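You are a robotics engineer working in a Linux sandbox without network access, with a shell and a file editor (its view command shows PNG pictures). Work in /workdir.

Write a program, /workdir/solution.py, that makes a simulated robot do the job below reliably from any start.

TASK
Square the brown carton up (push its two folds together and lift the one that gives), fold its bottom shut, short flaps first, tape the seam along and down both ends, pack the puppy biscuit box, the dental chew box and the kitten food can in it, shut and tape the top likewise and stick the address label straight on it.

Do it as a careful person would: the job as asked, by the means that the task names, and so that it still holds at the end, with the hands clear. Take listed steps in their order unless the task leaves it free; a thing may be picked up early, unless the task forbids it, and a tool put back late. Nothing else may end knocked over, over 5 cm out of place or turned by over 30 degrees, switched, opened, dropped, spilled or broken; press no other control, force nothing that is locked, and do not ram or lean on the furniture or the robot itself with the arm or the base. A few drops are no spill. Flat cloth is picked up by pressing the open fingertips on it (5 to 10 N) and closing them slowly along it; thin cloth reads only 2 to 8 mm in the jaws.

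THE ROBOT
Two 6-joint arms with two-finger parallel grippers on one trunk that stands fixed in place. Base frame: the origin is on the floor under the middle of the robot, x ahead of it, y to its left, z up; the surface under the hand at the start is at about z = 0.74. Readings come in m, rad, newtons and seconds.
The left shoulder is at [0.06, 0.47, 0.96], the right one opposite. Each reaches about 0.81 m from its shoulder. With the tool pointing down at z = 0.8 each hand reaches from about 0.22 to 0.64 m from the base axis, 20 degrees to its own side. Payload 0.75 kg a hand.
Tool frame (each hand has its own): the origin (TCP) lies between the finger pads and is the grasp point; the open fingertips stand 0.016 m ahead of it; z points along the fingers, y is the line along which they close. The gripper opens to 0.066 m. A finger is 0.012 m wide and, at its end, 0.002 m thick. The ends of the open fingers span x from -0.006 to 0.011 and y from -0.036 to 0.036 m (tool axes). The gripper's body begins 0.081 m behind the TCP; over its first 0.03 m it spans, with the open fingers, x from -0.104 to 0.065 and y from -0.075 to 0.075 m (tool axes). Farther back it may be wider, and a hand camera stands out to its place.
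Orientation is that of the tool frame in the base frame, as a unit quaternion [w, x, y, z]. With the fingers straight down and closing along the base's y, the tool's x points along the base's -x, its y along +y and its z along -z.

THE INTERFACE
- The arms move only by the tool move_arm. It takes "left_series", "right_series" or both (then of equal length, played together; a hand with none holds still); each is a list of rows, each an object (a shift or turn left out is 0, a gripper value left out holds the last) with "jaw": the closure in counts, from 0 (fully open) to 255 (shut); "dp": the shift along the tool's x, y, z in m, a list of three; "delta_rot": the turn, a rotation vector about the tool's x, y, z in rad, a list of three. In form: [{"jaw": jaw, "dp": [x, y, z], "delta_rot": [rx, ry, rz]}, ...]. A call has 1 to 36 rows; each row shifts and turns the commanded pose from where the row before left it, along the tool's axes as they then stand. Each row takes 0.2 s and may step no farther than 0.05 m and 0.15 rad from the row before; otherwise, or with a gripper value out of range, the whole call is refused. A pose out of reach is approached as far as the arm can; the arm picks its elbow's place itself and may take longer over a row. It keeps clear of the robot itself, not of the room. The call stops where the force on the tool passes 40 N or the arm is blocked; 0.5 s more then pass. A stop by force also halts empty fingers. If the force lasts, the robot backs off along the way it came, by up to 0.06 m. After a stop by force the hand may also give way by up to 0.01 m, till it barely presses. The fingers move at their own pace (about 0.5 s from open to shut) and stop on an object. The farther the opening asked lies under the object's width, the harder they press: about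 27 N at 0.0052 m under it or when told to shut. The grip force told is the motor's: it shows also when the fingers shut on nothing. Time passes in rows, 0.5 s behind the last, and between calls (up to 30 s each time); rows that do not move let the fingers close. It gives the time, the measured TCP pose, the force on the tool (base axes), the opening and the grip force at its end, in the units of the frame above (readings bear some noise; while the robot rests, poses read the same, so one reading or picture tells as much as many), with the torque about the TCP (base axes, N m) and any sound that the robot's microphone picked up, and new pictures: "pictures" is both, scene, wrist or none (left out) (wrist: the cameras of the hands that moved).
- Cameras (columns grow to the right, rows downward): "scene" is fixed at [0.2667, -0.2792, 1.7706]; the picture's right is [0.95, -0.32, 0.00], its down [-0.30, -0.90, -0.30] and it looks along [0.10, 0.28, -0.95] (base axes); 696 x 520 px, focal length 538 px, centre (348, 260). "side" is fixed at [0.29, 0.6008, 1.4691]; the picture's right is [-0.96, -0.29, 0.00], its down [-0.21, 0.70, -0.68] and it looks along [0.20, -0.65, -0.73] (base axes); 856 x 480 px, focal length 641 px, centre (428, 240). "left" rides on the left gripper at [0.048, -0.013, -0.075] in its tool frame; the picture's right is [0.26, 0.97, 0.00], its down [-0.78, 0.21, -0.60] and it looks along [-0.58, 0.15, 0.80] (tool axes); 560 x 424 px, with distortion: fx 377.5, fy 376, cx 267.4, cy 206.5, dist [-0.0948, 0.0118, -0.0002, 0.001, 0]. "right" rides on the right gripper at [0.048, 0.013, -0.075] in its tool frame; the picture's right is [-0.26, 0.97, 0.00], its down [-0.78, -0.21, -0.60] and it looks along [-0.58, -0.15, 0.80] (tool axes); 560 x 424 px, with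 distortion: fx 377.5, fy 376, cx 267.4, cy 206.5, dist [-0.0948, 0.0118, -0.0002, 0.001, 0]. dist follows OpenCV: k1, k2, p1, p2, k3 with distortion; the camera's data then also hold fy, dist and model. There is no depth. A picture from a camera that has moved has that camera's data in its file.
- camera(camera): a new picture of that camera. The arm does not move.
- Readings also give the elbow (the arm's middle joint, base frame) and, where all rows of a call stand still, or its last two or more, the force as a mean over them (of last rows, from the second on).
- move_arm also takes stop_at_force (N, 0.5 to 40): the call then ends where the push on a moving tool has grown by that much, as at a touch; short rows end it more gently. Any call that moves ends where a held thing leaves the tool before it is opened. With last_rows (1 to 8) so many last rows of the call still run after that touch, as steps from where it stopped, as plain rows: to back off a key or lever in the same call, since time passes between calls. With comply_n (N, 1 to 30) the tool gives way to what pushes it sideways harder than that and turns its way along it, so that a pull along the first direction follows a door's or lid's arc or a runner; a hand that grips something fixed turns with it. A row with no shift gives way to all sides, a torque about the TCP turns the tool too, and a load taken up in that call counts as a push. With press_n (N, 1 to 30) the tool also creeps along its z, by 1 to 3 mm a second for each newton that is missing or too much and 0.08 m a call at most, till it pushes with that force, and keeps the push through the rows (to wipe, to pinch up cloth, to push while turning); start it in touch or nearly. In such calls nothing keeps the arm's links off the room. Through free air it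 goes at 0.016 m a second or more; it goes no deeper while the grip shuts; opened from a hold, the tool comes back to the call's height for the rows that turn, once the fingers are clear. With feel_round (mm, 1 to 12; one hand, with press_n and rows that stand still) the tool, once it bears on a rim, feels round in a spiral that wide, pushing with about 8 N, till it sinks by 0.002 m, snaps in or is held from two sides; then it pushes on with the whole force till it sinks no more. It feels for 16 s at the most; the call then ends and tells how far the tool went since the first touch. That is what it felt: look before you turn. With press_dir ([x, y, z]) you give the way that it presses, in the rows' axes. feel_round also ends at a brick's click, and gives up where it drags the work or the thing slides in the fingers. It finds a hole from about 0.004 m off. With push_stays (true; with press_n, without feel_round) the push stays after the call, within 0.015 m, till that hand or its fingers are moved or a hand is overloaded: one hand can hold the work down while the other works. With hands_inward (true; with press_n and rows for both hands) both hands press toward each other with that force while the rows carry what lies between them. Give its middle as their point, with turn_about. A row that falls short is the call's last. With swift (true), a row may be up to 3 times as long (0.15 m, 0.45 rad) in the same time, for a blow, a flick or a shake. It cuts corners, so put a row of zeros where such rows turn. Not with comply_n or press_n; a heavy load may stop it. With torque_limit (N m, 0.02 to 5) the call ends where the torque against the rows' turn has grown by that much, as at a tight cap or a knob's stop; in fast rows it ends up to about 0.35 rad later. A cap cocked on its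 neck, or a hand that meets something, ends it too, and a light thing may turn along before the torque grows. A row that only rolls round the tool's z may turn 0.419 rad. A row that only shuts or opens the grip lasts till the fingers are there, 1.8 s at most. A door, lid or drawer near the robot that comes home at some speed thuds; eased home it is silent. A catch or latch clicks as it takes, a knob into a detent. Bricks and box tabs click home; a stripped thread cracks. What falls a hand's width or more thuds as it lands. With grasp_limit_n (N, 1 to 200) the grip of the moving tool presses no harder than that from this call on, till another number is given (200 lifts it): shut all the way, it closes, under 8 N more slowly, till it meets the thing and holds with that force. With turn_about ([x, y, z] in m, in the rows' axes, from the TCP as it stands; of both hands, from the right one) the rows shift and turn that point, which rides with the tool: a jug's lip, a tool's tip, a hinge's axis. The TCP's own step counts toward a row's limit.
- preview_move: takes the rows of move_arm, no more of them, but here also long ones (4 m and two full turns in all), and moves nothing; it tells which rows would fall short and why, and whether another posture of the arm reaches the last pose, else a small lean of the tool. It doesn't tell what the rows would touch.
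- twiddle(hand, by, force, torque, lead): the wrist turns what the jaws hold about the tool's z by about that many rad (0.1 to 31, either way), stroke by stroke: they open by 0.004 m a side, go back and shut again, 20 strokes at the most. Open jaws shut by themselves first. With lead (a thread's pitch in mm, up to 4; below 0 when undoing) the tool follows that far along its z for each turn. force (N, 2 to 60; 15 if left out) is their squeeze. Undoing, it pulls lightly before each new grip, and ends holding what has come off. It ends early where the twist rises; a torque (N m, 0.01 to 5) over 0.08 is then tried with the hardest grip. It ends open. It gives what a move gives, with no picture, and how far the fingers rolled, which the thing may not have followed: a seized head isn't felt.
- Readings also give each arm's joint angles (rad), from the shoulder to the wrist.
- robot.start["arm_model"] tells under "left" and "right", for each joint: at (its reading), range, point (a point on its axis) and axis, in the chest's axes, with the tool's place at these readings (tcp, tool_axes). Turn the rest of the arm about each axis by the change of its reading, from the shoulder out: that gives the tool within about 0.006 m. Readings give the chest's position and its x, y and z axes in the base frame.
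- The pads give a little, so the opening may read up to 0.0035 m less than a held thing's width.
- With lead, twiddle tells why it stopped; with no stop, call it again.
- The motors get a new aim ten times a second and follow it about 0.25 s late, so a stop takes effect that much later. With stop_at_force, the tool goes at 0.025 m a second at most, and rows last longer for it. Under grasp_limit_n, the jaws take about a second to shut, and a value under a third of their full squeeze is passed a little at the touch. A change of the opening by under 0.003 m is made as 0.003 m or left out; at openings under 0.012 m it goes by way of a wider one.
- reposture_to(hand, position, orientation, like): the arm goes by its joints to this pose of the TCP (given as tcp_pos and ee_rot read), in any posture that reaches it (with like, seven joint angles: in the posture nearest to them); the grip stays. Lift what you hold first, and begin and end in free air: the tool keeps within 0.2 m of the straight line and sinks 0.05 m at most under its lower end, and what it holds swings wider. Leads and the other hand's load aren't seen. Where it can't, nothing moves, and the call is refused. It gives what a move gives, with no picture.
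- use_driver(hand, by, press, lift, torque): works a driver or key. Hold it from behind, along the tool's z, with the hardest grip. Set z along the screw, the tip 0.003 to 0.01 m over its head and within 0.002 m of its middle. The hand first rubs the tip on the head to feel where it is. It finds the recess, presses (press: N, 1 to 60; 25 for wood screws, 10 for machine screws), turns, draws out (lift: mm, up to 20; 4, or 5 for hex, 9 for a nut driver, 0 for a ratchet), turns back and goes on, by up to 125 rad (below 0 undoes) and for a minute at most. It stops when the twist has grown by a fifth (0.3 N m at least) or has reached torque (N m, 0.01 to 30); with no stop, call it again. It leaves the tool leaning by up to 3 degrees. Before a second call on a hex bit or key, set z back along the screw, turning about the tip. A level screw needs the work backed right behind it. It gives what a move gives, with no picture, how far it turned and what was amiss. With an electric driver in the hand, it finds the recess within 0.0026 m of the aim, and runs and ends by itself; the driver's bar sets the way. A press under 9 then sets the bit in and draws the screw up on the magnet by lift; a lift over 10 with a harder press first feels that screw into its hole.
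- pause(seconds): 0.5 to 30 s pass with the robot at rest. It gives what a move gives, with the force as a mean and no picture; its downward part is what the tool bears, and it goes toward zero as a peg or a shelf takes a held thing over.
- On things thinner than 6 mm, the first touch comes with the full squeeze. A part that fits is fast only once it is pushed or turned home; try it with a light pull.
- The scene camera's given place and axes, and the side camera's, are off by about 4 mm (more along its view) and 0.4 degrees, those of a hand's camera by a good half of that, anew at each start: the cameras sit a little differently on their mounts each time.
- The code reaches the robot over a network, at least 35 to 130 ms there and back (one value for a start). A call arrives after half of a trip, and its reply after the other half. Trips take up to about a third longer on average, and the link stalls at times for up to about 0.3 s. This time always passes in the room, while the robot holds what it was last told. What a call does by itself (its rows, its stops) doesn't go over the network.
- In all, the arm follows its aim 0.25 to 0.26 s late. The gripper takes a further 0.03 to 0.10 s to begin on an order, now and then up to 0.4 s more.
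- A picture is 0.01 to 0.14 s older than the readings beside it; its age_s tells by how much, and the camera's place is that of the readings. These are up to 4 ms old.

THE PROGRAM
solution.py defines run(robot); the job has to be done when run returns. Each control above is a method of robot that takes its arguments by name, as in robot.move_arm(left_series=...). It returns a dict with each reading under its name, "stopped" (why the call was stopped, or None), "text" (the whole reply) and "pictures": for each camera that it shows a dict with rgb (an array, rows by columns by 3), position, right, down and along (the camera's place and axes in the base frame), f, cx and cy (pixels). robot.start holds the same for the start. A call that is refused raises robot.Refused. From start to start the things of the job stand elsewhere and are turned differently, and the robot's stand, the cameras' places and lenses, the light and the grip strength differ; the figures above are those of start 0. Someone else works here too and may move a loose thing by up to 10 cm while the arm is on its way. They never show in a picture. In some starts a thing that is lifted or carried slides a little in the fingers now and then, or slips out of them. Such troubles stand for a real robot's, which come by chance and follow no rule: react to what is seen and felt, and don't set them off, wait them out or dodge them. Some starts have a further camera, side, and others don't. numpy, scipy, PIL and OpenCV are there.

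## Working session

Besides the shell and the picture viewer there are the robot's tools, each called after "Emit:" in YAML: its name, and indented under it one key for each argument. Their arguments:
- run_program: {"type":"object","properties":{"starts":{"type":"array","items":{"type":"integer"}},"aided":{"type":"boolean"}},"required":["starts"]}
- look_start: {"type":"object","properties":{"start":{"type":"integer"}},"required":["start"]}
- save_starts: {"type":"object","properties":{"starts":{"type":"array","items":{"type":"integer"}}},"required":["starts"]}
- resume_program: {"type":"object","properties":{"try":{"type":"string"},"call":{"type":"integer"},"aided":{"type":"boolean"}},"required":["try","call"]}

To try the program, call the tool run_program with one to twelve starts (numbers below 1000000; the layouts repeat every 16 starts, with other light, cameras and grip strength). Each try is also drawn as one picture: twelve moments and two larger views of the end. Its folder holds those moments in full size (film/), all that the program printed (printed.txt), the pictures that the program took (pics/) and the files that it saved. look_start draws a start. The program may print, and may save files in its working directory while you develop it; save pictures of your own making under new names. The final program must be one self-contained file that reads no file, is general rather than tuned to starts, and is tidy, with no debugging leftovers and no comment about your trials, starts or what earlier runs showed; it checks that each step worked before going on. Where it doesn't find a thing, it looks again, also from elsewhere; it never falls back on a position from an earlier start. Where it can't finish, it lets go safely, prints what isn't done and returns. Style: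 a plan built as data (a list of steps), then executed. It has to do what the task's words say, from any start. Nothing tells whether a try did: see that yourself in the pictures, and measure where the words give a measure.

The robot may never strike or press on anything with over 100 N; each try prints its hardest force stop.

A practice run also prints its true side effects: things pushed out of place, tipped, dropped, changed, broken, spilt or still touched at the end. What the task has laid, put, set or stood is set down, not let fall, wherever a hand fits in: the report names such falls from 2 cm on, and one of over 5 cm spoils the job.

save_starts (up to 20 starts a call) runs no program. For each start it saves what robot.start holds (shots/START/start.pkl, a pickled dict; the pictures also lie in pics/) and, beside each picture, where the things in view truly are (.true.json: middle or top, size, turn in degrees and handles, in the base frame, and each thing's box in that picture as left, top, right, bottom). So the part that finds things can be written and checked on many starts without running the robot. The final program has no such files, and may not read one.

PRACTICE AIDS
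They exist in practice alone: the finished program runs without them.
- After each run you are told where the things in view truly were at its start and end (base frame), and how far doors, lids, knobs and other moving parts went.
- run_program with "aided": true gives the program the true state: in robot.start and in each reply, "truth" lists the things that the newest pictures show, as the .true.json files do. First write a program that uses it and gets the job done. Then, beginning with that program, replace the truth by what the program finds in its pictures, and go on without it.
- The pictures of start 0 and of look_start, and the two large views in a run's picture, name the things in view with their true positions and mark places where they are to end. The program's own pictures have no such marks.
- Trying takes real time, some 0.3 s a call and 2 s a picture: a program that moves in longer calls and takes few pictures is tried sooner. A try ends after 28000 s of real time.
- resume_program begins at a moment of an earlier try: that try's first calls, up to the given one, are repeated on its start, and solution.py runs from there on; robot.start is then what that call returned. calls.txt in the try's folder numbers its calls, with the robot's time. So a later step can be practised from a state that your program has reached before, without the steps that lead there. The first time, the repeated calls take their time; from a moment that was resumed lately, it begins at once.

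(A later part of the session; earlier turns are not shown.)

Emit:
run_program:
  starts: [1,34,40,43,100,102,106,108,110,111,114,115]
  aided: true

```text
start 1: the program ran to its end; ended at 1375 s after 638 calls; force stops 0; side effects: none; picture: runs/136_start1/film.png
truly, at the start (base frame, m): brown carton middle [0.46, -0.113, 0.742], turned -90.0 degrees; puppy biscuit box middle [0.481, 0.086, 0.759], turned 70.0 degrees; brown carton inside top [0.415, -0.113, 0.828], turned -90.0 degrees; dental chew box middle [0.313, 0.223, 0.756], turned 93.0 degrees; kitten food can middle [0.317, 0.087, 0.759], turned 77.0 degrees; address label middle [0.575, 0.147, 0.815], turned -90.0 degrees; brown carton left bottom flap middle [0.37, -0.077, 0.749], turned to 0.0 degrees (shut 90.0, open 0.0); brown carton front bottom flap middle [0.366, -0.113, 0.742], turned to 0.0 degrees (shut 90.0, open 0.0); brown carton back bottom flap middle [0.366, -0.282, 0.752], turned to 0.0 degrees (shut 90.0, open 0.0); brown carton left wall middle [0.46, -0.077, 0.749], turned to 2.0 degrees (shut 90.0, open 0.0); orange ball middle [0.327, 0.301, 0.762], turned -90.0 degrees; brown carton right bottom flap middle [0.37, -0.318, 0.745], turned to -0.0 degrees (shut 90.0, open 0.0); brown carton back wall middle [0.46, -0.282, 0.752], turned to 178.0 degrees (shut 90.0, open 0.0); blue ball middle [0.389, 0.301, 0.762], turned -90.0 degrees; brown carton right wall middle [0.46, -0.318, 0.745], turned to 2.0 degrees (shut 90.0, open 0.0); brown carton left top flap middle [0.55, -0.077, 0.749], turned to 0.0 degrees (shut 90.0, open 0.0)
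truly, at the end (base frame, m): brown carton middle [0.376, -0.212, 0.792], turned 157.0 degrees; address label middle [0.427, -0.098, 0.845], turned -113.0 degrees; brown carton front top flap middle [0.393, -0.173, 0.843], turned to 90.1 degrees (shut 90.0, open 0.0); brown carton back top flap middle [0.426, -0.092, 0.843], turned to 90.3 degrees (shut 90.0, open 0.0); brown carton right top flap middle [0.337, -0.101, 0.839], turned to 90.0 degrees (shut 90.0, open 0.0); brown carton left top flap middle [0.481, -0.164, 0.839], turned to 90.0 degrees (shut 90.0, open 0.0); brown carton back wall middle [0.443, -0.052, 0.792], turned to 90.8 degrees (shut 90.0, open 0.0); brown carton right wall middle [0.298, -0.084, 0.792], turned to 89.2 degrees (shut 90.0, open 0.0); brown carton left wall middle [0.521, -0.18, 0.792], turned to 89.2 degrees (shut 90.0, open 0.0); brown carton front bottom flap middle [0.393, -0.173, 0.742], turned to 90.0 degrees (shut 90.0, open 0.0); label feeder middle [0.601, 0.147, 0.777], turned -90.0 degrees; thumb nut middle [0.47, 0.27, 0.747], turned -90.0 degrees; blue ball middle [0.389, 0.301, 0.762], turned -90.0 degrees; orange ball middle [0.327, 0.301, 0.762], turned -90.0 degrees; pompom teaser middle [0.56, 0.267, 0.778], turned -90.0 degrees
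truly, parts that move: brown carton left bottom flap turns from 90 (shut) to 0 (open) degrees: 0 at the start, -0.3 to 137.8 on the way, 89.7 at the end; brown carton front bottom flap turns from 90 (shut) to 0 (open) degrees: 0 at the start, -0.2 to 90.3 on the way, 90 at the end; brown carton back bottom flap turns from 90 (shut) to 0 (open) degrees: 0 at the start, 0 to 90.3 on the way, 90 at the end; brown carton left wall turns from 90 (shut) to 0 (open) degrees: 2 at the start, 2 to 132.1 on the way, 89.2 at the end; brown carton right bottom flap turns from 90 (shut) to 0 (open) degrees: -0 at the start, -0 to 137.5 on the way, 89.7 at the end; brown carton back wall turns from 90 (shut) to 0 (open) degrees: 178 at the start, 47.9 to 178 on the way, 90.8 at the end; brown carton right wall turns from 90 (shut) to 0 (open) degrees: 2 at the start, 2 to 132.1 on the way, 89.2 at the end; brown carton left top flap turns from 90 (shut) to 0 (open) degrees: 0 at the start, -0.1 to 132.1 on the way, 90 at the end

start 34: the program ran to its end; ended at 955 s after 451 calls; force stops 0; side effects: none; picture: runs/136_start34/film.png
truly, at the start (base frame, m): brown carton middle [0.412, -0.149, 0.742], turned -92.0 degrees; puppy biscuit box middle [0.422, 0.121, 0.759], turned 24.0 degrees; brown carton inside top [0.368, -0.148, 0.828], turned -92.0 degrees; dental chew box middle [0.388, 0.031, 0.756], turned -9.0 degrees; kitten food can middle [0.287, 0.036, 0.759], turned -108.0 degrees; address label middle [0.535, 0.052, 0.815], turned -94.0 degrees; brown carton back wall middle [0.407, -0.319, 0.752], turned to 178.0 degrees (shut 90.0, open 0.0); brown carton back top flap middle [0.501, -0.321, 0.752], turned to 0.0 degrees (shut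 90.0, open 0.0); brown carton back bottom flap middle [0.313, -0.316, 0.752], turned to 0.0 degrees (shut 90.0, open 0.0); brown carton right top flap middle [0.496, -0.356, 0.745], turned to -0.0 degrees (shut 90.0, open 0.0); brown carton front top flap middle [0.506, -0.152, 0.742], turned to 0.0 degrees (shut 90.0, open 0.0); brown carton left wall middle [0.413, -0.114, 0.749], turned to 2.0 degrees (shut 90.0, open 0.0); brown carton front bottom flap middle [0.319, -0.146, 0.742], turned to 0.0 degrees (shut 90.0, open 0.0); brown carton left top flap middle [0.503, -0.116, 0.749], turned to 0.0 degrees (shut 90.0, open 0.0); blue ball middle [0.339, 0.251, 0.762], turned -90.0 degrees; orange ball middle [0.277, 0.251, 0.762], turned -90.0 degrees
truly, at the end (base frame, m): brown carton middle [0.372, -0.301, 0.792], turned -169.0 degrees; puppy biscuit box middle [0.4, -0.055, 0.759], turned -155.0 degrees; brown carton inside top [0.356, -0.216, 0.748], turned -169.0 degrees; dental chew box middle [0.363, 0.051, 0.756], turned -10.0 degrees; kitten food can middle [0.287, 0.036, 0.759], turned -108.0 degrees; address label middle [0.535, 0.052, 0.815], turned -94.0 degrees; brown carton back top flap middle [0.334, -0.131, 0.886], turned to -0.4 degrees (shut 90.0, open 0.0); brown carton right top flap middle [0.234, -0.24, 0.882], turned to -0.1 degrees (shut 90.0, open 0.0); brown carton front top flap middle [0.372, -0.301, 0.886], turned to 0.6 degrees (shut 90.0, open 0.0); brown carton right wall middle [0.234, -0.24, 0.792], turned to 88.2 degrees (shut 90.0, open 0.0); brown carton back wall middle [0.334, -0.132, 0.792], turned to 91.8 degrees (shut 90.0, open 0.0); brown carton left top flap middle [0.473, -0.193, 0.882], turned to 0.1 degrees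 (shut 90.0, open 0.0); brown carton right bottom flap middle [0.276, -0.23, 0.746], turned to 89.9 degrees (shut 90.0, open 0.0); brown carton back bottom flap middle [0.343, -0.174, 0.742], turned to 90.2 degrees (shut 90.0, open 0.0); brown carton left wall middle [0.473, -0.193, 0.792], turned to 88.2 degrees (shut 90.0, open 0.0); brown carton front bottom flap middle [0.364, -0.259, 0.742], turned to 90.1 degrees (shut 90.0, open 0.0)
truly, parts that move: brown carton back wall turns from 90 (shut) to 0 (open) degrees: 178 at the start, 49.3 to 178 on the way, 91.8 at the end; brown carton back top flap turns from 90 (shut) to 0 (open) degrees: 0 at the start, -1.6 to 6.4 on the way, -0.4 at the end; brown carton back bottom flap turns from 90 (shut) to 0 (open) degrees: 0 at the start, 0 to 90.3 on the way, 90.2 at the end; brown carton right top flap turns from 90 (shut) to 0 (open) degrees: -0 at the start, -0.1 to -0 on the way, -0.1 at the end; brown carton front top flap turns from 90 (shut) to 0 (open) degrees: 0 at the start, -0.1 to 3.3 on the way, 0.6 at the end; brown carton left wall turns from 90 (shut) to 0 (open) degrees: 2 at the start, 2 to 130.7 on the way, 88.2 at the end; brown carton front bottom flap turns from 90 (shut) to 0 (open) degrees: 0 at the start, -0.1 to 90.3 on the way, 90.1 at the end; brown carton left top flap turns from 90 (shut) to 0 (open) degrees: 0 at the start, 0 to 0.1 on the way, 0.1 at the end

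start 40: the program ran to its end; ended at 1092 s after 508 calls; force stops 0; side effects: none; picture: runs/136_start40/film.png
truly, at the start (base frame, m): brown carton middle [0.433, -0.139, 0.742], turned -71.0 degrees; puppy biscuit box middle [0.424, 0.103, 0.759], turned 88.0 degrees; brown carton inside top [0.391, -0.153, 0.828], turned -71.0 degrees; dental chew box middle [0.39, 0.22, 0.756], turned 153.0 degrees; kitten food can middle [0.318, 0.08, 0.759], turned -88.0 degrees; address label middle [0.604, 0.088, 0.815], turned -84.0 degrees; brown carton left bottom flap middle [0.336, -0.134, 0.749], turned to 0.0 degrees (shut 90.0, open 0.0); brown carton front bottom flap middle [0.344, -0.169, 0.742], turned to 0.0 degrees (shut 90.0, open 0.0); brown carton left wall middle [0.422, -0.105, 0.749], turned to 2.0 degrees (shut 90.0, open 0.0); brown carton back bottom flap middle [0.398, -0.33, 0.752], turned to 0.0 degrees (shut 90.0, open 0.0); brown carton left top flap middle [0.507, -0.077, 0.749], turned to 0.0 degrees (shut 90.0, open 0.0); brown carton front top flap middle [0.522, -0.109, 0.742], turned to 0.0 degrees (shut 90.0, open 0.0); brown carton back wall middle [0.487, -0.3, 0.752], turned to 178.0 degrees (shut 90.0, open 0.0); orange ball middle [0.327, 0.301, 0.762], turned -90.0 degrees; brown carton right bottom flap middle [0.413, -0.362, 0.745], turned to -0.0 degrees (shut 90.0, open 0.0); blue ball middle [0.389, 0.301, 0.762], turned -90.0 degrees
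truly, at the end (base frame, m): brown carton middle [0.359, -0.21, 0.792], turned 158.0 degrees; address label middle [0.406, -0.088, 0.845], turned -112.0 degrees; brown carton back top flap middle [0.405, -0.088, 0.843], turned to 90.3 degrees (shut 90.0, open 0.0); brown carton front top flap middle [0.375, -0.17, 0.843], turned to 90.1 degrees (shut 90.0, open 0.0); brown carton right top flap middle [0.318, -0.098, 0.839], turned to 90.0 degrees (shut 90.0, open 0.0); brown carton left top flap middle [0.463, -0.159, 0.839], turned to 90.0 degrees (shut 90.0, open 0.0); brown carton back wall middle [0.422, -0.048, 0.792], turned to 91.2 degrees (shut 90.0, open 0.0); brown carton right wall middle [0.278, -0.082, 0.792], turned to 88.8 degrees (shut 90.0, open 0.0); brown carton left wall middle [0.503, -0.175, 0.792], turned to 88.8 degrees (shut 90.0, open 0.0); brown carton front bottom flap middle [0.375, -0.17, 0.742], turned to 90.0 degrees (shut 90.0, open 0.0); label feeder middle [0.63, 0.09, 0.777], turned -84.0 degrees; thumb nut middle [0.47, 0.271, 0.747], turned -90.0 degrees; blue ball middle [0.389, 0.301, 0.762], turned -90.0 degrees; orange ball middle [0.327, 0.301, 0.762], turned -90.0 degrees; pompom teaser middle [0.56, 0.267, 0.778], turned -90.0 degrees; red tape gun middle [0.53, -0.475, 0.769], turned 15.0 degrees
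truly, parts that move: brown carton left bottom flap turns from 90 (shut) to 0 (open) degrees: 0 at the start, -0.1 to 137.6 on the way, 89.7 at the end; brown carton front bottom flap turns from 90 (shut) to 0 (open) degrees: 0 at the start, -0.1 to 90.3 on the way, 90 at the end; brown carton left wall turns from 90 (shut) to 0 (open) degrees: 2 at the start, 2 to 132.1 on the way, 88.8 at the end; brown carton back bottom flap turns from 90 (shut) to 0 (open) degrees: 0 at the start, 0 to 90.3 on the way, 90.1 at the end; brown carton left top flap turns from 90 (shut) to 0 (open) degrees: 0 at the start, 0 to 131.8 on the way, 90 at the end; brown carton front top flap turns from 90 (shut) to 0 (open) degrees: 0 at the start, -0.3 to 90.3 on the way, 90.1 at the end; brown carton back wall turns from 90 (shut) to 0 (open) degrees: 178 at the start, 47.9 to 178 on the way, 91.2 at the end; brown carton right bottom flap turns from 90 (shut) to 0 (open) degrees: -0 at the start, -0 to 137.5 on the way, 89.7 at the end

start 43: the program ran to its end; ended at 1117 s after 514 calls; force stops 0; side effects: none; picture: runs/136_start43/film.png
truly, at the start (base frame, m): brown carton middle [0.369, -0.159, 0.742], turned -76.0 degrees; puppy biscuit box middle [0.486, 0.105, 0.759], turned -74.0 degrees; brown carton inside top [0.325, -0.169, 0.828], turned -76.0 degrees; dental chew box middle [0.349, 0.145, 0.756], turned 7.0 degrees; kitten food can middle [0.328, 0.036, 0.759], turned 60.0 degrees; address label middle [0.597, 0.083, 0.815], turned -98.0 degrees; brown carton left wall middle [0.361, -0.124, 0.749], turned to 2.0 degrees (shut 90.0, open 0.0); brown carton left bottom flap middle [0.273, -0.145, 0.749], turned to 0.0 degrees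 (shut 90.0, open 0.0); brown carton front bottom flap middle [0.278, -0.18, 0.742], turned to 0.0 degrees (shut 90.0, open 0.0); brown carton left top flap middle [0.448, -0.103, 0.749], turned to 0.0 degrees (shut 90.0, open 0.0); brown carton front top flap middle [0.46, -0.137, 0.742], turned to 0.0 degrees (shut 90.0, open 0.0); brown carton back wall middle [0.409, -0.324, 0.752], turned to 178.0 degrees (shut 90.0, open 0.0); brown carton back bottom flap middle [0.317, -0.346, 0.752], turned to 0.0 degrees (shut 90.0, open 0.0); orange ball middle [0.327, 0.301, 0.762], turned -90.0 degrees; brown carton back top flap middle [0.5, -0.302, 0.752], turned to 0.0 degrees (shut 90.0, open 0.0); brown carton right bottom flap middle [0.329, -0.379, 0.745], turned to -0.0 degrees (shut 90.0, open 0.0)
truly, at the end (base frame, m): brown carton middle [0.364, -0.213, 0.792], turned 157.0 degrees; address label middle [0.409, -0.096, 0.845], turned -112.0 degrees; brown carton back top flap middle [0.413, -0.092, 0.843], turned to 90.3 degrees (shut 90.0, open 0.0); brown carton front top flap middle [0.381, -0.173, 0.843], turned to 90.1 degrees (shut 90.0, open 0.0); brown carton right top flap middle [0.325, -0.101, 0.839], turned to 90.0 degrees (shut 90.0, open 0.0); brown carton left top flap middle [0.469, -0.164, 0.839], turned to 90.0 degrees (shut 90.0, open 0.0); brown carton back wall middle [0.43, -0.052, 0.792], turned to 91.0 degrees (shut 90.0, open 0.0); brown carton right wall middle [0.285, -0.085, 0.792], turned to 89.0 degrees (shut 90.0, open 0.0); brown carton left wall middle [0.509, -0.181, 0.792], turned to 89.0 degrees (shut 90.0, open 0.0); brown carton front bottom flap middle [0.381, -0.173, 0.742], turned to 90.0 degrees (shut 90.0, open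 0.0); label feeder middle [0.624, 0.079, 0.777], turned -98.0 degrees; thumb nut middle [0.47, 0.27, 0.747], turned -90.0 degrees; blue ball middle [0.389, 0.301, 0.762], turned -90.0 degrees; pompom teaser middle [0.56, 0.267, 0.778], turned -90.0 degrees; orange ball middle [0.327, 0.301, 0.762], turned -90.0 degrees; ball stand middle [0.358, 0.332, 0.744], turned -90.0 degrees
truly, parts that move: brown carton left wall turns from 90 (shut) to 0 (open) degrees: 2 at the start, 2 to 131.2 on the way, 89 at the end; brown carton left bottom flap turns from 90 (shut) to 0 (open) degrees: 0 at the start, 0 to 136.8 on the way, 89.7 at the end; brown carton front bottom flap turns from 90 (shut) to 0 (open) degrees: 0 at the start, 0 to 90.3 on the way, 90 at the end; brown carton left top flap turns from 90 (shut) to 0 (open) degrees: 0 at the start, 0 to 128.1 on the way, 90 at the end; brown carton front top flap turns from 90 (shut) to 0 (open) degrees: 0 at the start, -1.1 to 90.3 on the way, 90.1 at the end; brown carton back wall turns from 90 (shut) to 0 (open) degrees: 178 at the start, 48.8 to 178 on the way, 91 at the end; brown carton back bottom flap turns from 90 (shut) to 0 (open) degrees: 0 at the start, 0 to 90.3 on the way, 90 at the end; brown carton back top flap turns from 90 (shut) to 0 (open) degrees: 0 at the start, -0.6 to 90.3 on the way, 90.3 at the end

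start 100: the program ran to its end; ended at 1151 s after 565 calls; force stops 0; side effects: none; picture: runs/136_start100/film.png
truly, at the start (base frame, m): brown carton middle [0.493, -0.005, 0.742], turned -84.0 degrees; puppy biscuit box middle [0.467, 0.215, 0.759], turned -90.0 degrees; brown carton inside top [0.449, -0.009, 0.828], turned -84.0 degrees; dental chew box middle [0.362, 0.3, 0.756], turned -76.0 degrees; kitten food can middle [0.325, 0.179, 0.759], turned -85.0 degrees; address label middle [0.555, 0.2, 0.815], turned -87.0 degrees; brown carton front bottom flap middle [0.4, -0.015, 0.742], turned to 0.0 degrees (shut 90.0, open 0.0); brown carton left bottom flap middle [0.4, 0.021, 0.749], turned to 0.0 degrees (shut 90.0, open 0.0); brown carton back bottom flap middle [0.417, -0.183, 0.752], turned to 0.0 degrees (shut 90.0, open 0.0); blue ball middle [0.389, 0.401, 0.762], turned -90.0 degrees; orange ball middle [0.327, 0.401, 0.762], turned -90.0 degrees; brown carton left wall middle [0.489, 0.03, 0.749], turned to 2.0 degrees (shut 90.0, open 0.0); brown carton right bottom flap middle [0.425, -0.218, 0.745], turned to -0.0 degrees (shut 90.0, open 0.0); label feeder middle [0.581, 0.202, 0.777], turned -87.0 degrees; thumb nut middle [0.47, 0.37, 0.747], turned -90.0 degrees; brown carton back wall middle [0.511, -0.174, 0.752], turned to 178.0 degrees (shut 90.0, open 0.0)
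truly, at the end (base frame, m): brown carton middle [0.362, -0.207, 0.792], turned 156.0 degrees; address label middle [0.415, -0.083, 0.845], turned -114.0 degrees; brown carton front top flap middle [0.38, -0.168, 0.843], turned to 90.1 degrees (shut 90.0, open 0.0); brown carton back top flap middle [0.413, -0.087, 0.843], turned to 90.3 degrees (shut 90.0, open 0.0); brown carton right top flap middle [0.326, -0.094, 0.839], turned to 90.0 degrees (shut 90.0, open 0.0); brown carton left top flap middle [0.468, -0.161, 0.839], turned to 90.0 degrees (shut 90.0, open 0.0); brown carton back wall middle [0.431, -0.048, 0.792], turned to 91.2 degrees (shut 90.0, open 0.0); brown carton right wall middle [0.286, -0.077, 0.792], turned to 88.8 degrees (shut 90.0, open 0.0); brown carton left wall middle [0.508, -0.178, 0.792], turned to 88.8 degrees (shut 90.0, open 0.0); red tape gun middle [0.475, -0.419, 0.769], turned 21.0 degrees; label feeder middle [0.581, 0.202, 0.777], turned -87.0 degrees
truly, parts that move: brown carton front bottom flap turns from 90 (shut) to 0 (open) degrees: 0 at the start, 0 to 90.3 on the way, 90 at the end; brown carton left bottom flap turns from 90 (shut) to 0 (open) degrees: 0 at the start, -0.9 to 128 on the way, 89.7 at the end; brown carton back bottom flap turns from 90 (shut) to 0 (open) degrees: 0 at the start, 0 to 90.3 on the way, 90 at the end; brown carton left wall turns from 90 (shut) to 0 (open) degrees: 2 at the start, 2 to 133.6 on the way, 88.8 at the end; brown carton right bottom flap turns from 90 (shut) to 0 (open) degrees: -0 at the start, -0 to 128.8 on the way, 89.7 at the end; brown carton back wall turns from 90 (shut) to 0 (open) degrees: 178 at the start, 46.4 to 178 on the way, 91.2 at the end; brown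 carton right wall turns from 90 (shut) to 0 (open) degrees: 2 at the start, 2 to 133.6 on the way, 88.8 at the end; brown carton back top flap turns from 90 (shut) to 0 (open) degrees: 0 at the start, -0.6 to 90.3 on the way, 90.3 at the end

start 102: the program ran to its end; ended at 1057 s after 493 calls; force stops 0; side effects: none; picture: runs/136_start102/film.png
truly, at the start (base frame, m): brown carton middle [0.372, -0.172, 0.742], turned -92.0 degrees; puppy biscuit box middle [0.402, 0.034, 0.759], turned -146.0 degrees; brown carton inside top [0.327, -0.17, 0.828], turned -92.0 degrees; dental chew box middle [0.351, 0.153, 0.756], turned 117.0 degrees; kitten food can middle [0.289, 0.048, 0.759], turned -75.0 degrees; address label middle [0.529, 0.061, 0.815], turned -82.0 degrees; brown carton front top flap middle [0.466, -0.175, 0.742], turned to 0.0 degrees (shut 90.0, open 0.0); brown carton left top flap middle [0.463, -0.14, 0.749], turned to 0.0 degrees (shut 90.0, open 0.0); brown carton left wall middle [0.373, -0.137, 0.749], turned to 2.0 degrees (shut 90.0, open 0.0); brown carton back top flap middle [0.46, -0.345, 0.752], turned to 0.0 degrees (shut 90.0, open 0.0); brown carton back wall middle [0.366, -0.342, 0.752], turned to 178.0 degrees (shut 90.0, open 0.0); brown carton left bottom flap middle [0.283, -0.133, 0.749], turned to 0.0 degrees (shut 90.0, open 0.0); brown carton front bottom flap middle [0.278, -0.168, 0.742], turned to 0.0 degrees (shut 90.0, open 0.0); brown carton back bottom flap middle [0.272, -0.338, 0.752], turned to 0.0 degrees (shut 90.0, open 0.0); orange ball middle [0.277, 0.251, 0.762], turned -90.0 degrees; blue ball middle [0.339, 0.251, 0.762], turned -90.0 degrees
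truly, at the end (base frame, m): brown carton middle [0.337, -0.208, 0.792], turned 152.0 degrees; address label middle [0.392, -0.09, 0.845], turned -118.0 degrees; brown carton front top flap middle [0.357, -0.17, 0.843], turned to 90.1 degrees (shut 90.0, open 0.0); brown carton back top flap middle [0.394, -0.091, 0.843], turned to 90.3 degrees (shut 90.0, open 0.0); brown carton right top flap middle [0.306, -0.093, 0.839], turned to 90.0 degrees (shut 90.0, open 0.0); brown carton left top flap middle [0.445, -0.168, 0.839], turned to 90.0 degrees (shut 90.0, open 0.0); brown carton back wall middle [0.414, -0.053, 0.792], turned to 91.3 degrees (shut 90.0, open 0.0); brown carton right wall middle [0.268, -0.074, 0.792], turned to 88.7 degrees (shut 90.0, open 0.0); brown carton left wall middle [0.484, -0.187, 0.792], turned to 88.7 degrees (shut 90.0, open 0.0); brown carton back bottom flap middle [0.394, -0.091, 0.742], turned to 90.0 degrees (shut 90.0, open 0.0); label feeder middle [0.555, 0.065, 0.777], turned -82.0 degrees; thumb nut middle [0.42, 0.22, 0.747], turned -90.0 degrees; pompom teaser middle [0.51, 0.217, 0.778], turned -90.0 degrees; blue ball middle [0.339, 0.251, 0.762], turned -90.0 degrees; orange ball middle [0.277, 0.251, 0.762], turned -90.0 degrees; carton leaflet middle [0.747, -0.028, 0.873], turned -89.0 degrees
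truly, parts that move: brown carton front top flap turns from 90 (shut) to 0 (open) degrees: 0 at the start, -0.3 to 90.3 on the way, 90.1 at the end; brown carton left top flap turns from 90 (shut) to 0 (open) degrees: 0 at the start, -0.1 to 132 on the way, 90 at the end; brown carton left wall turns from 90 (shut) to 0 (open) degrees: 2 at the start, 2 to 133.1 on the way, 88.7 at the end; brown carton back top flap turns from 90 (shut) to 0 (open) degrees: 0 at the start, -0.6 to 90.3 on the way, 90.3 at the end; brown carton back wall turns from 90 (shut) to 0 (open) degrees: 178 at the start, 46.9 to 178 on the way, 91.3 at the end; brown carton left bottom flap turns from 90 (shut) to 0 (open) degrees: 0 at the start, 0 to 137.8 on the way, 89.7 at the end; brown carton front bottom flap turns from 90 (shut) to 0 (open) degrees: 0 at the start, 0 to 90.3 on the way, 90 at the end; brown carton back bottom flap turns from 90 (shut) to 0 (open) degrees: 0 at the start, 0 to 90.3 on the way, 90 at the end

start 106: the program ran to its end; ended at 1142 s after 535 calls; force stops 0; side effects: none; picture: runs/136_start106/film.png
truly, at the start (base frame, m): brown carton middle [0.441, -0.136, 0.742], turned -93.0 degrees; puppy biscuit box middle [0.417, 0.115, 0.759], turned 126.0 degrees; brown carton inside top [0.396, -0.133, 0.828], turned -93.0 degrees; dental chew box middle [0.303, 0.148, 0.756], turned 15.0 degrees; kitten food can middle [0.295, 0.04, 0.759], turned -127.0 degrees; address label middle [0.534, 0.087, 0.815], turned -106.0 degrees; blue ball middle [0.339, 0.251, 0.762], turned -90.0 degrees; brown carton left bottom flap middle [0.353, -0.096, 0.749], turned to 0.0 degrees (shut 90.0, open 0.0); orange ball middle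 [0.277, 0.251, 0.762], turned -90.0 degrees; thumb nut middle [0.42, 0.22, 0.747], turned -90.0 degrees; brown carton front bottom flap middle [0.347, -0.13, 0.742], turned to 0.0 degrees (shut 90.0, open 0.0); brown carton left wall middle [0.443, -0.101, 0.749], turned to 2.0 degrees (shut 90.0, open 0.0); pompom teaser middle [0.51, 0.217, 0.778], turned -90.0 degrees; label feeder middle [0.559, 0.08, 0.777], turned -106.0 degrees; ball stand middle [0.308, 0.282, 0.744], turned -90.0 degrees; yellow ball middle [0.339, 0.313, 0.762], turned -90.0 degrees
truly, at the end (base frame, m): brown carton middle [0.341, -0.209, 0.792], turned 152.0 degrees; address label middle [0.397, -0.088, 0.845], turned -117.0 degrees; brown carton front top flap middle [0.362, -0.171, 0.843], turned to 90.1 degrees (shut 90.0, open 0.0); brown carton back top flap middle [0.4, -0.092, 0.843], turned to 90.3 degrees (shut 90.0, open 0.0); brown carton right top flap middle [0.312, -0.093, 0.839], turned to 90.0 degrees (shut 90.0, open 0.0); brown carton left top flap middle [0.45, -0.169, 0.839], turned to 90.0 degrees (shut 90.0, open 0.0); brown carton back wall middle [0.42, -0.054, 0.792], turned to 91.3 degrees (shut 90.0, open 0.0); brown carton right wall middle [0.273, -0.074, 0.792], turned to 88.7 degrees (shut 90.0, open 0.0); brown carton left wall middle [0.488, -0.188, 0.792], turned to 88.7 degrees (shut 90.0, open 0.0); brown carton back bottom flap middle [0.4, -0.092, 0.742], turned to 90.0 degrees (shut 90.0, open 0.0); label feeder middle [0.559, 0.08, 0.777], turned -106.0 degrees; pompom teaser middle [0.51, 0.217, 0.778], turned -90.0 degrees; thumb nut middle [0.42, 0.22, 0.747], turned -90.0 degrees; blue ball middle [0.339, 0.251, 0.762], turned -90.0 degrees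; orange ball middle [0.277, 0.251, 0.762], turned -90.0 degrees; carton leaflet middle [0.75, -0.027, 0.873], turned -91.0 degrees
truly, parts that move: brown carton left bottom flap turns from 90 (shut) to 0 (open) degrees: 0 at the start, -0.7 to 137.2 on the way, 89.7 at the end; brown carton front bottom flap turns from 90 (shut) to 0 (open) degrees: 0 at the start, 0 to 90.3 on the way, 90 at the end; brown carton left wall turns from 90 (shut) to 0 (open) degrees: 2 at the start, 2 to 134.1 on the way, 88.7 at the end; brown carton right bottom flap turns from 90 (shut) to 0 (open) degrees: -0 at the start, -0.1 to 137.6 on the way, 89.7 at the end; brown carton back bottom flap turns from 90 (shut) to 0 (open) degrees: 0 at the start, 0 to 90.3 on the way, 90 at the end; brown carton right wall turns from 90 (shut) to 0 (open) degrees: 2 at the start, 2 to 134.1 on the way, 88.7 at the end; brown carton back wall turns from 90 (shut) to 0 (open) degrees: 178 at the start, 45.9 to 178 on the way, 91.3 at the end; brown carton back top flap turns from 90 (shut) to 0 (open) degrees: 0 at the start, -0.3 to 90.3 on the way, 90.3 at the end

start 108: the program ran to its end; ended at 1303 s after 642 calls; force stops 0; side effects: none; picture: runs/136_start108/film.png
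truly, at the start (base frame, m): brown carton middle [0.435, -0.103, 0.742], turned -69.0 degrees; puppy biscuit box middle [0.431, 0.142, 0.759], turned 103.0 degrees; brown carton inside top [0.393, -0.119, 0.828], turned -69.0 degrees; dental chew box middle [0.334, 0.251, 0.756], turned -136.0 degrees; kitten food can middle [0.282, 0.023, 0.759], turned -78.0 degrees; address label middle [0.536, 0.151, 0.815], turned -85.0 degrees; blue ball middle [0.339, 0.351, 0.762], turned -90.0 degrees; thumb nut middle [0.42, 0.32, 0.747], turned -90.0 degrees; orange ball middle [0.277, 0.351, 0.762], turned -90.0 degrees; pompom teaser middle [0.51, 0.317, 0.778], turned -90.0 degrees; label feeder middle [0.562, 0.154, 0.777], turned -85.0 degrees; ball stand middle [0.308, 0.382, 0.744], turned -90.0 degrees; yellow ball middle [0.339, 0.413, 0.762], turned -90.0 degrees; green ball middle [0.277, 0.413, 0.762], turned -90.0 degrees; brown carton left bottom flap middle [0.338, -0.102, 0.749], turned to 0.0 degrees (shut 90.0, open 0.0); brown carton front bottom flap middle [0.347, -0.137, 0.742], turned to 0.0 degrees (shut 90.0, open 0.0)
truly, at the end (base frame, m): brown carton middle [0.35, -0.202, 0.792], turned 153.0 degrees; address label middle [0.407, -0.087, 0.845], turned -117.0 degrees; brown carton front top flap middle [0.369, -0.163, 0.843], turned to 90.1 degrees (shut 90.0, open 0.0); brown carton right top flap middle [0.318, -0.087, 0.839], turned to 90.0 degrees (shut 90.0, open 0.0); brown carton back top flap middle [0.406, -0.084, 0.843], turned to 90.3 degrees (shut 90.0, open 0.0); brown carton left top flap middle [0.457, -0.16, 0.839], turned to 90.0 degrees (shut 90.0, open 0.0); brown carton back wall middle [0.425, -0.045, 0.792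], turned to 91.2 degrees (shut 90.0, open 0.0); brown carton right wall middle [0.279, -0.068, 0.792], turned to 88.8 degrees (shut 90.0, open 0.0); brown carton left wall middle [0.496, -0.178, 0.792], turned to 88.8 degrees (shut 90.0, open 0.0); label feeder middle [0.562, 0.153, 0.777], turned -84.0 degrees
truly, parts that move: brown carton left bottom flap turns from 90 (shut) to 0 (open) degrees: 0 at the start, -1.6 to 137.8 on the way, 89.7 at the end; brown carton front bottom flap turns from 90 (shut) to 0 (open) degrees: 0 at the start, -0.2 to 90.3 on the way, 90 at the end; brown carton back bottom flap turns from 90 (shut) to 0 (open) degrees: 0 at the start, 0 to 90.3 on the way, 90 at the end; brown carton back wall turns from 90 (shut) to 0 (open) degrees: 178 at the start, 47.4 to 178 on the way, 91.2 at the end; brown carton back top flap turns from 90 (shut) to 0 (open) degrees: 0 at the start, -1.3 to 90.3 on the way, 90.3 at the end; brown carton left wall turns from 90 (shut) to 0 (open) degrees: 2 at the start, 2 to 132.6 on the way, 88.8 at the end; brown carton left top flap turns from 90 (shut) to 0 (open) degrees: 0 at the start, -0.1 to 128.1 on the way, 90 at the end; brown carton front top flap turns from 90 (shut) to 0 (open) degrees: 0 at the start, -0.5 to 90.3 on the way, 90.1 at the end

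start 110: the program ran to its end; ended at 1239 s after 574 calls; force stops 1, the hardest at 43 N; side effects: none; picture: runs/136_start110/film.png
truly, at the start (base frame, m): brown carton middle [0.454, -0.135, 0.742], turned -78.0 degrees; puppy biscuit box middle [0.427, 0.101, 0.759], turned 179.0 degrees; brown carton inside top [0.411, -0.145, 0.828], turned -78.0 degrees; dental chew box middle [0.403, 0.199, 0.756], turned 12.0 degrees; kitten food can middle [0.319, 0.054, 0.759], turned 163.0 degrees; address label middle [0.594, 0.129, 0.815], turned -90.0 degrees; orange ball middle [0.327, 0.301, 0.762], turned -90.0 degrees; blue ball middle [0.389, 0.301, 0.762], turned -90.0 degrees; brown carton left bottom flap middle [0.359, -0.12, 0.749], turned to 0.0 degrees (shut 90.0, open 0.0); brown carton front bottom flap middle [0.363, -0.155, 0.742], turned to 0.0 degrees (shut 90.0, open 0.0); thumb nut middle [0.47, 0.27, 0.747], turned -90.0 degrees; ball stand middle [0.358, 0.332, 0.744], turned -90.0 degrees; green ball middle [0.327, 0.363, 0.762], turned -90.0 degrees; yellow ball middle [0.389, 0.363, 0.762], turned -90.0 degrees; brown carton left wall middle [0.447, -0.101, 0.749], turned to 2.0 degrees (shut 90.0, open 0.0); brown carton back bottom flap middle [0.399, -0.321, 0.752], turned to 0.0 degrees (shut 90.0, open 0.0)
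truly, at the end (base frame, m): brown carton middle [0.352, -0.208, 0.792], turned 157.0 degrees; address label middle [0.399, -0.084, 0.845], turned -113.0 degrees; brown carton front top flap middle [0.368, -0.168, 0.843], turned to 90.1 degrees (shut 90.0, open 0.0); brown carton right top flap middle [0.312, -0.096, 0.839], turned to 90.0 degrees (shut 90.0, open 0.0); brown carton back top flap middle [0.399, -0.087, 0.843], turned to 90.3 degrees (shut 90.0, open 0.0); brown carton left top flap middle [0.456, -0.159, 0.839], turned to 90.0 degrees (shut 90.0, open 0.0); brown carton back wall middle [0.416, -0.047, 0.792], turned to 91.2 degrees (shut 90.0, open 0.0); brown carton right wall middle [0.272, -0.08, 0.792], turned to 88.8 degrees (shut 90.0, open 0.0); brown carton left wall middle [0.496, -0.175, 0.792], turned to 88.8 degrees (shut 90.0, open 0.0); label feeder middle [0.62, 0.129, 0.777], turned -90.0 degrees; thumb nut middle [0.47, 0.27, 0.747], turned -90.0 degrees; blue ball middle [0.389, 0.301, 0.762], turned -90.0 degrees; orange ball middle [0.327, 0.301, 0.762], turned -90.0 degrees; pompom teaser middle [0.56, 0.267, 0.778], turned -90.0 degrees
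truly, parts that move: brown carton left bottom flap turns from 90 (shut) to 0 (open) degrees: 0 at the start, 0 to 137.4 on the way, 89.7 at the end; brown carton front bottom flap turns from 90 (shut) to 0 (open) degrees: 0 at the start, 0 to 90.3 on the way, 90 at the end; brown carton left wall turns from 90 (shut) to 0 (open) degrees: 2 at the start, 2 to 132.9 on the way, 88.8 at the end; brown carton back bottom flap turns from 90 (shut) to 0 (open) degrees: 0 at the start, 0 to 90.3 on the way, 90 at the end; brown carton right bottom flap turns from 90 (shut) to 0 (open) degrees: -0 at the start, -0 to 137.2 on the way, 89.7 at the end; brown carton right wall turns from 90 (shut) to 0 (open) degrees: 2 at the start, 2 to 132.9 on the way, 88.8 at the end; brown carton back wall turns from 90 (shut) to 0 (open) degrees: 178 at the start, 47.1 to 178 on the way, 91.2 at the end; brown carton left top flap turns from 90 (shut) to 0 (open) degrees: 0 at the start, -0.2 to 131.5 on the way, 90 at the end

start 111: the program ran to its end; ended at 1211 s after 561 calls; force stops 0; side effects: none; picture: runs/136_start111/film.png
truly, at the start (base frame, m): brown carton middle [0.451, -0.134, 0.742], turned -92.0 degrees; puppy biscuit box middle [0.478, 0.13, 0.759], turned 35.0 degrees; brown carton inside top [0.407, -0.132, 0.828], turned -92.0 degrees; dental chew box middle [0.333, 0.212, 0.756], turned 117.0 degrees; kitten food can middle [0.363, 0.093, 0.759], turned -91.0 degrees; address label middle [0.596, 0.11, 0.815], turned -81.0 degrees; blue ball middle [0.389, 0.301, 0.762], turned -90.0 degrees; orange ball middle [0.327, 0.301, 0.762], turned -90.0 degrees; thumb nut middle [0.47, 0.27, 0.747], turned -90.0 degrees; yellow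 ball middle [0.389, 0.363, 0.762], turned -90.0 degrees; ball stand middle [0.358, 0.332, 0.744], turned -90.0 degrees; green ball middle [0.327, 0.363, 0.762], turned -90.0 degrees; pompom teaser middle [0.56, 0.267, 0.778], turned -90.0 degrees; brown carton left bottom flap middle [0.363, -0.095, 0.749], turned to 0.0 degrees (shut 90.0, open 0.0); brown carton front bottom flap middle [0.357, -0.13, 0.742], turned to 0.0 degrees (shut 90.0, open 0.0); yellow track middle [0.525, 0.392, 0.75], turned -90.0 degrees
truly, at the end (base frame, m): brown carton middle [0.379, -0.221, 0.792], turned 157.0 degrees; address label middle [0.429, -0.1, 0.845], turned -114.0 degrees; brown carton front top flap middle [0.396, -0.181, 0.843], turned to 90.1 degrees (shut 90.0, open 0.0); brown carton back top flap middle [0.428, -0.1, 0.843], turned to 90.3 degrees (shut 90.0, open 0.0); brown carton right top flap middle [0.34, -0.108, 0.839], turned to 90.0 degrees (shut 90.0, open 0.0); brown carton left top flap middle [0.484, -0.172, 0.839], turned to 90.0 degrees (shut 90.0, open 0.0); brown carton back wall middle [0.445, -0.06, 0.792], turned to 91.1 degrees (shut 90.0, open 0.0); brown carton right wall middle [0.3, -0.092, 0.792], turned to 88.9 degrees (shut 90.0, open 0.0); brown carton left wall middle [0.524, -0.189, 0.792], turned to 88.9 degrees (shut 90.0, open 0.0); label feeder middle [0.622, 0.114, 0.777], turned -81.0 degrees; thumb nut middle [0.47, 0.27, 0.747], turned -90.0 degrees; blue ball middle [0.389, 0.301, 0.762], turned -90.0 degrees; orange ball middle [0.327, 0.301, 0.762], turned -90.0 degrees; pompom teaser middle [0.56, 0.267, 0.778], turned -90.0 degrees
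truly, parts that move: brown carton left bottom flap turns from 90 (shut) to 0 (open) degrees: 0 at the start, 0 to 137.7 on the way, 89.7 at the end; brown carton front bottom flap turns from 90 (shut) to 0 (open) degrees: 0 at the start, 0 to 90.3 on the way, 90 at the end; brown carton back bottom flap turns from 90 (shut) to 0 (open) degrees: 0 at the start, 0 to 90.3 on the way, 90 at the end; brown carton back wall turns from 90 (shut) to 0 (open) degrees: 178 at the start, 45.2 to 178 on the way, 91.1 at the end; brown carton back top flap turns from 90 (shut) to 0 (open) degrees: 0 at the start, -0.9 to 90.3 on the way, 90.3 at the end; brown carton right bottom flap turns from 90 (shut) to 0 (open) degrees: -0 at the start, -0 to 137.9 on the way, 89.7 at the end; brown carton right wall turns from 90 (shut) to 0 (open) degrees: 2 at the start, 2 to 134.8 on the way, 88.9 at the end; brown carton right top flap turns from 90 (shut) to 0 (open) degrees: -0 at the start, -0.1 to 127.8 on the way, 90 at the end

start 114: the program ran to its end; ended at 1170 s after 561 calls; force stops 0; side effects: none; picture: runs/136_start114/film.png
truly, at the start (base frame, m): brown carton middle [0.412, -0.149, 0.742], turned -92.0 degrees; puppy biscuit box middle [0.422, 0.121, 0.759], turned 24.0 degrees; brown carton inside top [0.368, -0.147, 0.828], turned -92.0 degrees; dental chew box middle [0.388, 0.031, 0.756], turned -9.0 degrees; kitten food can middle [0.287, 0.036, 0.759], turned -108.0 degrees; address label middle [0.535, 0.052, 0.815], turned -94.0 degrees; brown carton left bottom flap middle [0.324, -0.111, 0.749], turned to 0.0 degrees (shut 90.0, open 0.0); brown carton front bottom flap middle [0.319, -0.146, 0.742], turned to 0.0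 degrees (shut 90.0, open 0.0); brown carton left wall middle [0.413, -0.114, 0.749], turned to 2.0 degrees (shut 90.0, open 0.0); blue ball middle [0.339, 0.251, 0.762], turned -90.0 degrees; thumb nut middle [0.42, 0.221, 0.747], turned -90.0 degrees; orange ball middle [0.277, 0.251, 0.762], turned -90.0 degrees; brown carton back bottom flap middle [0.314, -0.316, 0.752], turned to 0.0 degrees (shut 90.0, open 0.0); pompom teaser middle [0.51, 0.217, 0.778], turned -90.0 degrees; label feeder middle [0.561, 0.051, 0.777], turned -94.0 degrees; brown carton left top flap middle [0.503, -0.116, 0.749], turned to 0.0 degrees (shut 90.0, open 0.0)
truly, at the end (base frame, m): brown carton middle [0.351, -0.188, 0.792], turned 148.0 degrees; address label middle [0.416, -0.078, 0.845], turned -122.0 degrees; brown carton front top flap middle [0.374, -0.151, 0.843], turned to 90.1 degrees (shut 90.0, open 0.0); brown carton back top flap middle [0.417, -0.075, 0.843], turned to 90.3 degrees (shut 90.0, open 0.0); brown carton right top flap middle [0.329, -0.071, 0.839], turned to 90.0 degrees (shut 90.0, open 0.0); brown carton left top flap middle [0.462, -0.155, 0.839], turned to 90.0 degrees (shut 90.0, open 0.0); brown carton back wall middle [0.44, -0.038, 0.792], turned to 91.1 degrees (shut 90.0, open 0.0); brown carton right wall middle [0.292, -0.049, 0.792], turned to 88.9 degrees (shut 90.0, open 0.0); brown carton left wall middle [0.499, -0.177, 0.792], turned to 88.9 degrees (shut 90.0, open 0.0); label feeder middle [0.561, 0.051, 0.777], turned -94.0 degrees; pompom teaser middle [0.51, 0.217, 0.778], turned -90.0 degrees; thumb nut middle [0.42, 0.221, 0.747], turned -90.0 degrees; blue ball middle [0.339, 0.251, 0.762], turned -90.0 degrees; orange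 ball middle [0.277, 0.251, 0.762], turned -90.0 degrees; ball stand middle [0.308, 0.283, 0.744], turned -90.0 degrees; yellow ball middle [0.339, 0.313, 0.762], turned -90.0 degrees
truly, parts that move: brown carton left bottom flap turns from 90 (shut) to 0 (open) degrees: 0 at the start, 0 to 137.5 on the way, 89.7 at the end; brown carton front bottom flap turns from 90 (shut) to 0 (open) degrees: 0 at the start, -0.3 to 90.3 on the way, 90.1 at the end; brown carton left wall turns from 90 (shut) to 0 (open) degrees: 2 at the start, 2 to 132.6 on the way, 88.9 at the end; brown carton back bottom flap turns from 90 (shut) to 0 (open) degrees: 0 at the start, 0 to 90.3 on the way, 90 at the end; brown carton left top flap turns from 90 (shut) to 0 (open) degrees: 0 at the start, -0.2 to 129.8 on the way, 90 at the end; brown carton right wall turns from 90 (shut) to 0 (open) degrees: 2 at the start, 2 to 132.6 on the way, 88.9 at the end; brown carton right bottom flap turns from 90 (shut) to 0 (open) degrees: -0 at the start, -0 to 137.5 on the way, 89.7 at the end; brown carton back top flap turns from 90 (shut) to 0 (open) degrees: 0 at the start, -0.5 to 90.3 on the way, 90.3 at the end

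start 115: the program ran to its end; ended at 860 s after 335 calls; force stops 0; side effects: none; picture: runs/136_start115/film.png
truly, at the start (base frame, m): brown carton middle [0.373, -0.189, 0.742], turned -88.0 degrees; puppy biscuit box middle [0.409, 0.07, 0.759], turned -117.0 degrees; brown carton inside top [0.328, -0.191, 0.828], turned -88.0 degrees; dental chew box middle [0.319, 0.175, 0.756], turned -173.0 degrees; kitten food can middle [0.293, 0.07, 0.759], turned -81.0 degrees; address label middle [0.544, 0.123, 0.815], turned -95.0 degrees; blue ball middle [0.339, 0.251, 0.762], turned -90.0 degrees; orange ball middle [0.277, 0.251, 0.762], turned -90.0 degrees; thumb nut middle [0.42, 0.22, 0.747], turned -90.0 degrees; brown carton left bottom flap middle [0.281, -0.158, 0.749], turned to 0.0 degrees (shut 90.0, open 0.0); brown carton left wall middle [0.371, -0.154, 0.749], turned to 2.0 degrees (shut 90.0, open 0.0); pompom teaser middle [0.51, 0.217, 0.778], turned -90.0 degrees; brown carton front bottom flap middle [0.279, -0.193, 0.742], turned to 0.0 degrees (shut 90.0, open 0.0); yellow ball middle [0.339, 0.313, 0.762], turned -90.0 degrees; ball stand middle [0.308, 0.282, 0.744], turned -90.0 degrees; green ball middle [0.277, 0.313, 0.762], turned -90.0 degrees
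truly, at the end (base frame, m): brown carton middle [0.33, -0.197, 0.876], turned -25.0 degrees; puppy biscuit box middle [0.406, 0.101, 0.759], turned -117.0 degrees; brown carton inside top [0.367, -0.119, 0.921], turned -25.0 degrees; dental chew box middle [0.319, 0.175, 0.756], turned -173.0 degrees; kitten food can middle [0.293, 0.07, 0.759], turned -81.0 degrees; address label middle [0.544, 0.123, 0.815], turned -95.0 degrees; brown carton left bottom flap middle [0.297, -0.088, 0.923], turned to 90.0 degrees (shut 90.0, open 0.0); brown carton right bottom flap middle [0.441, -0.152, 0.923], turned to 90.0 degrees (shut 90.0, open 0.0); brown carton right wall middle [0.48, -0.172, 0.876], turned to 88.1 degrees (shut 90.0, open 0.0); brown carton left wall middle [0.259, -0.068, 0.876], turned to 88.1 degrees (shut 90.0, open 0.0); brown carton back bottom flap middle [0.39, -0.082, 0.927], turned to 90.3 degrees (shut 90.0, open 0.0); brown carton front bottom flap middle [0.348, -0.158, 0.927], turned to 90.2 degrees (shut 90.0, open 0.0); brown carton back wall middle [0.408, -0.042, 0.876], turned to 91.9 degrees (shut 90.0, open 0.0); brown carton right top flap middle [0.479, -0.172, 0.787], turned to 0.1 degrees (shut 90.0, open 0.0); brown carton left top flap middle [0.259, -0.068, 0.787], turned to -0.3 degrees (shut 90.0, open 0.0); brown carton front top flap middle [0.33, -0.197, 0.783], turned to 1.0 degrees (shut 90.0, open 0.0)
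truly, parts that move: brown carton left bottom flap turns from 90 (shut) to 0 (open) degrees: 0 at the start, -0.7 to 137.2 on the way, 90 at the end; brown carton left wall turns from 90 (shut) to 0 (open) degrees: 2 at the start, 2 to 133.8 on the way, 88.1 at the end; brown carton front bottom flap turns from 90 (shut) to 0 (open) degrees: 0 at the start, -0.3 to 90.3 on the way, 90.2 at the end; brown carton back wall turns from 90 (shut) to 0 (open) degrees: 178 at the start, 46.2 to 178 on the way, 91.9 at the end; brown carton back bottom flap turns from 90 (shut) to 0 (open) degrees: 0 at the start, -0.5 to 90.3 on the way, 90.3 at the end; brown carton back top flap turns from 90 (shut) to 0 (open) degrees: 0 at the start, -1.6 to 3.7 on the way, 1.5 at the end; brown carton left top flap turns from 90 (shut) to 0 (open) degrees: 0 at the start, -0.4 to 0 on the way, -0.3 at the end; brown carton front top flap turns from 90 (shut) to 0 (open) degrees: 0 at the start, -0.1 to 1.8 on the way, 1 at the end
```

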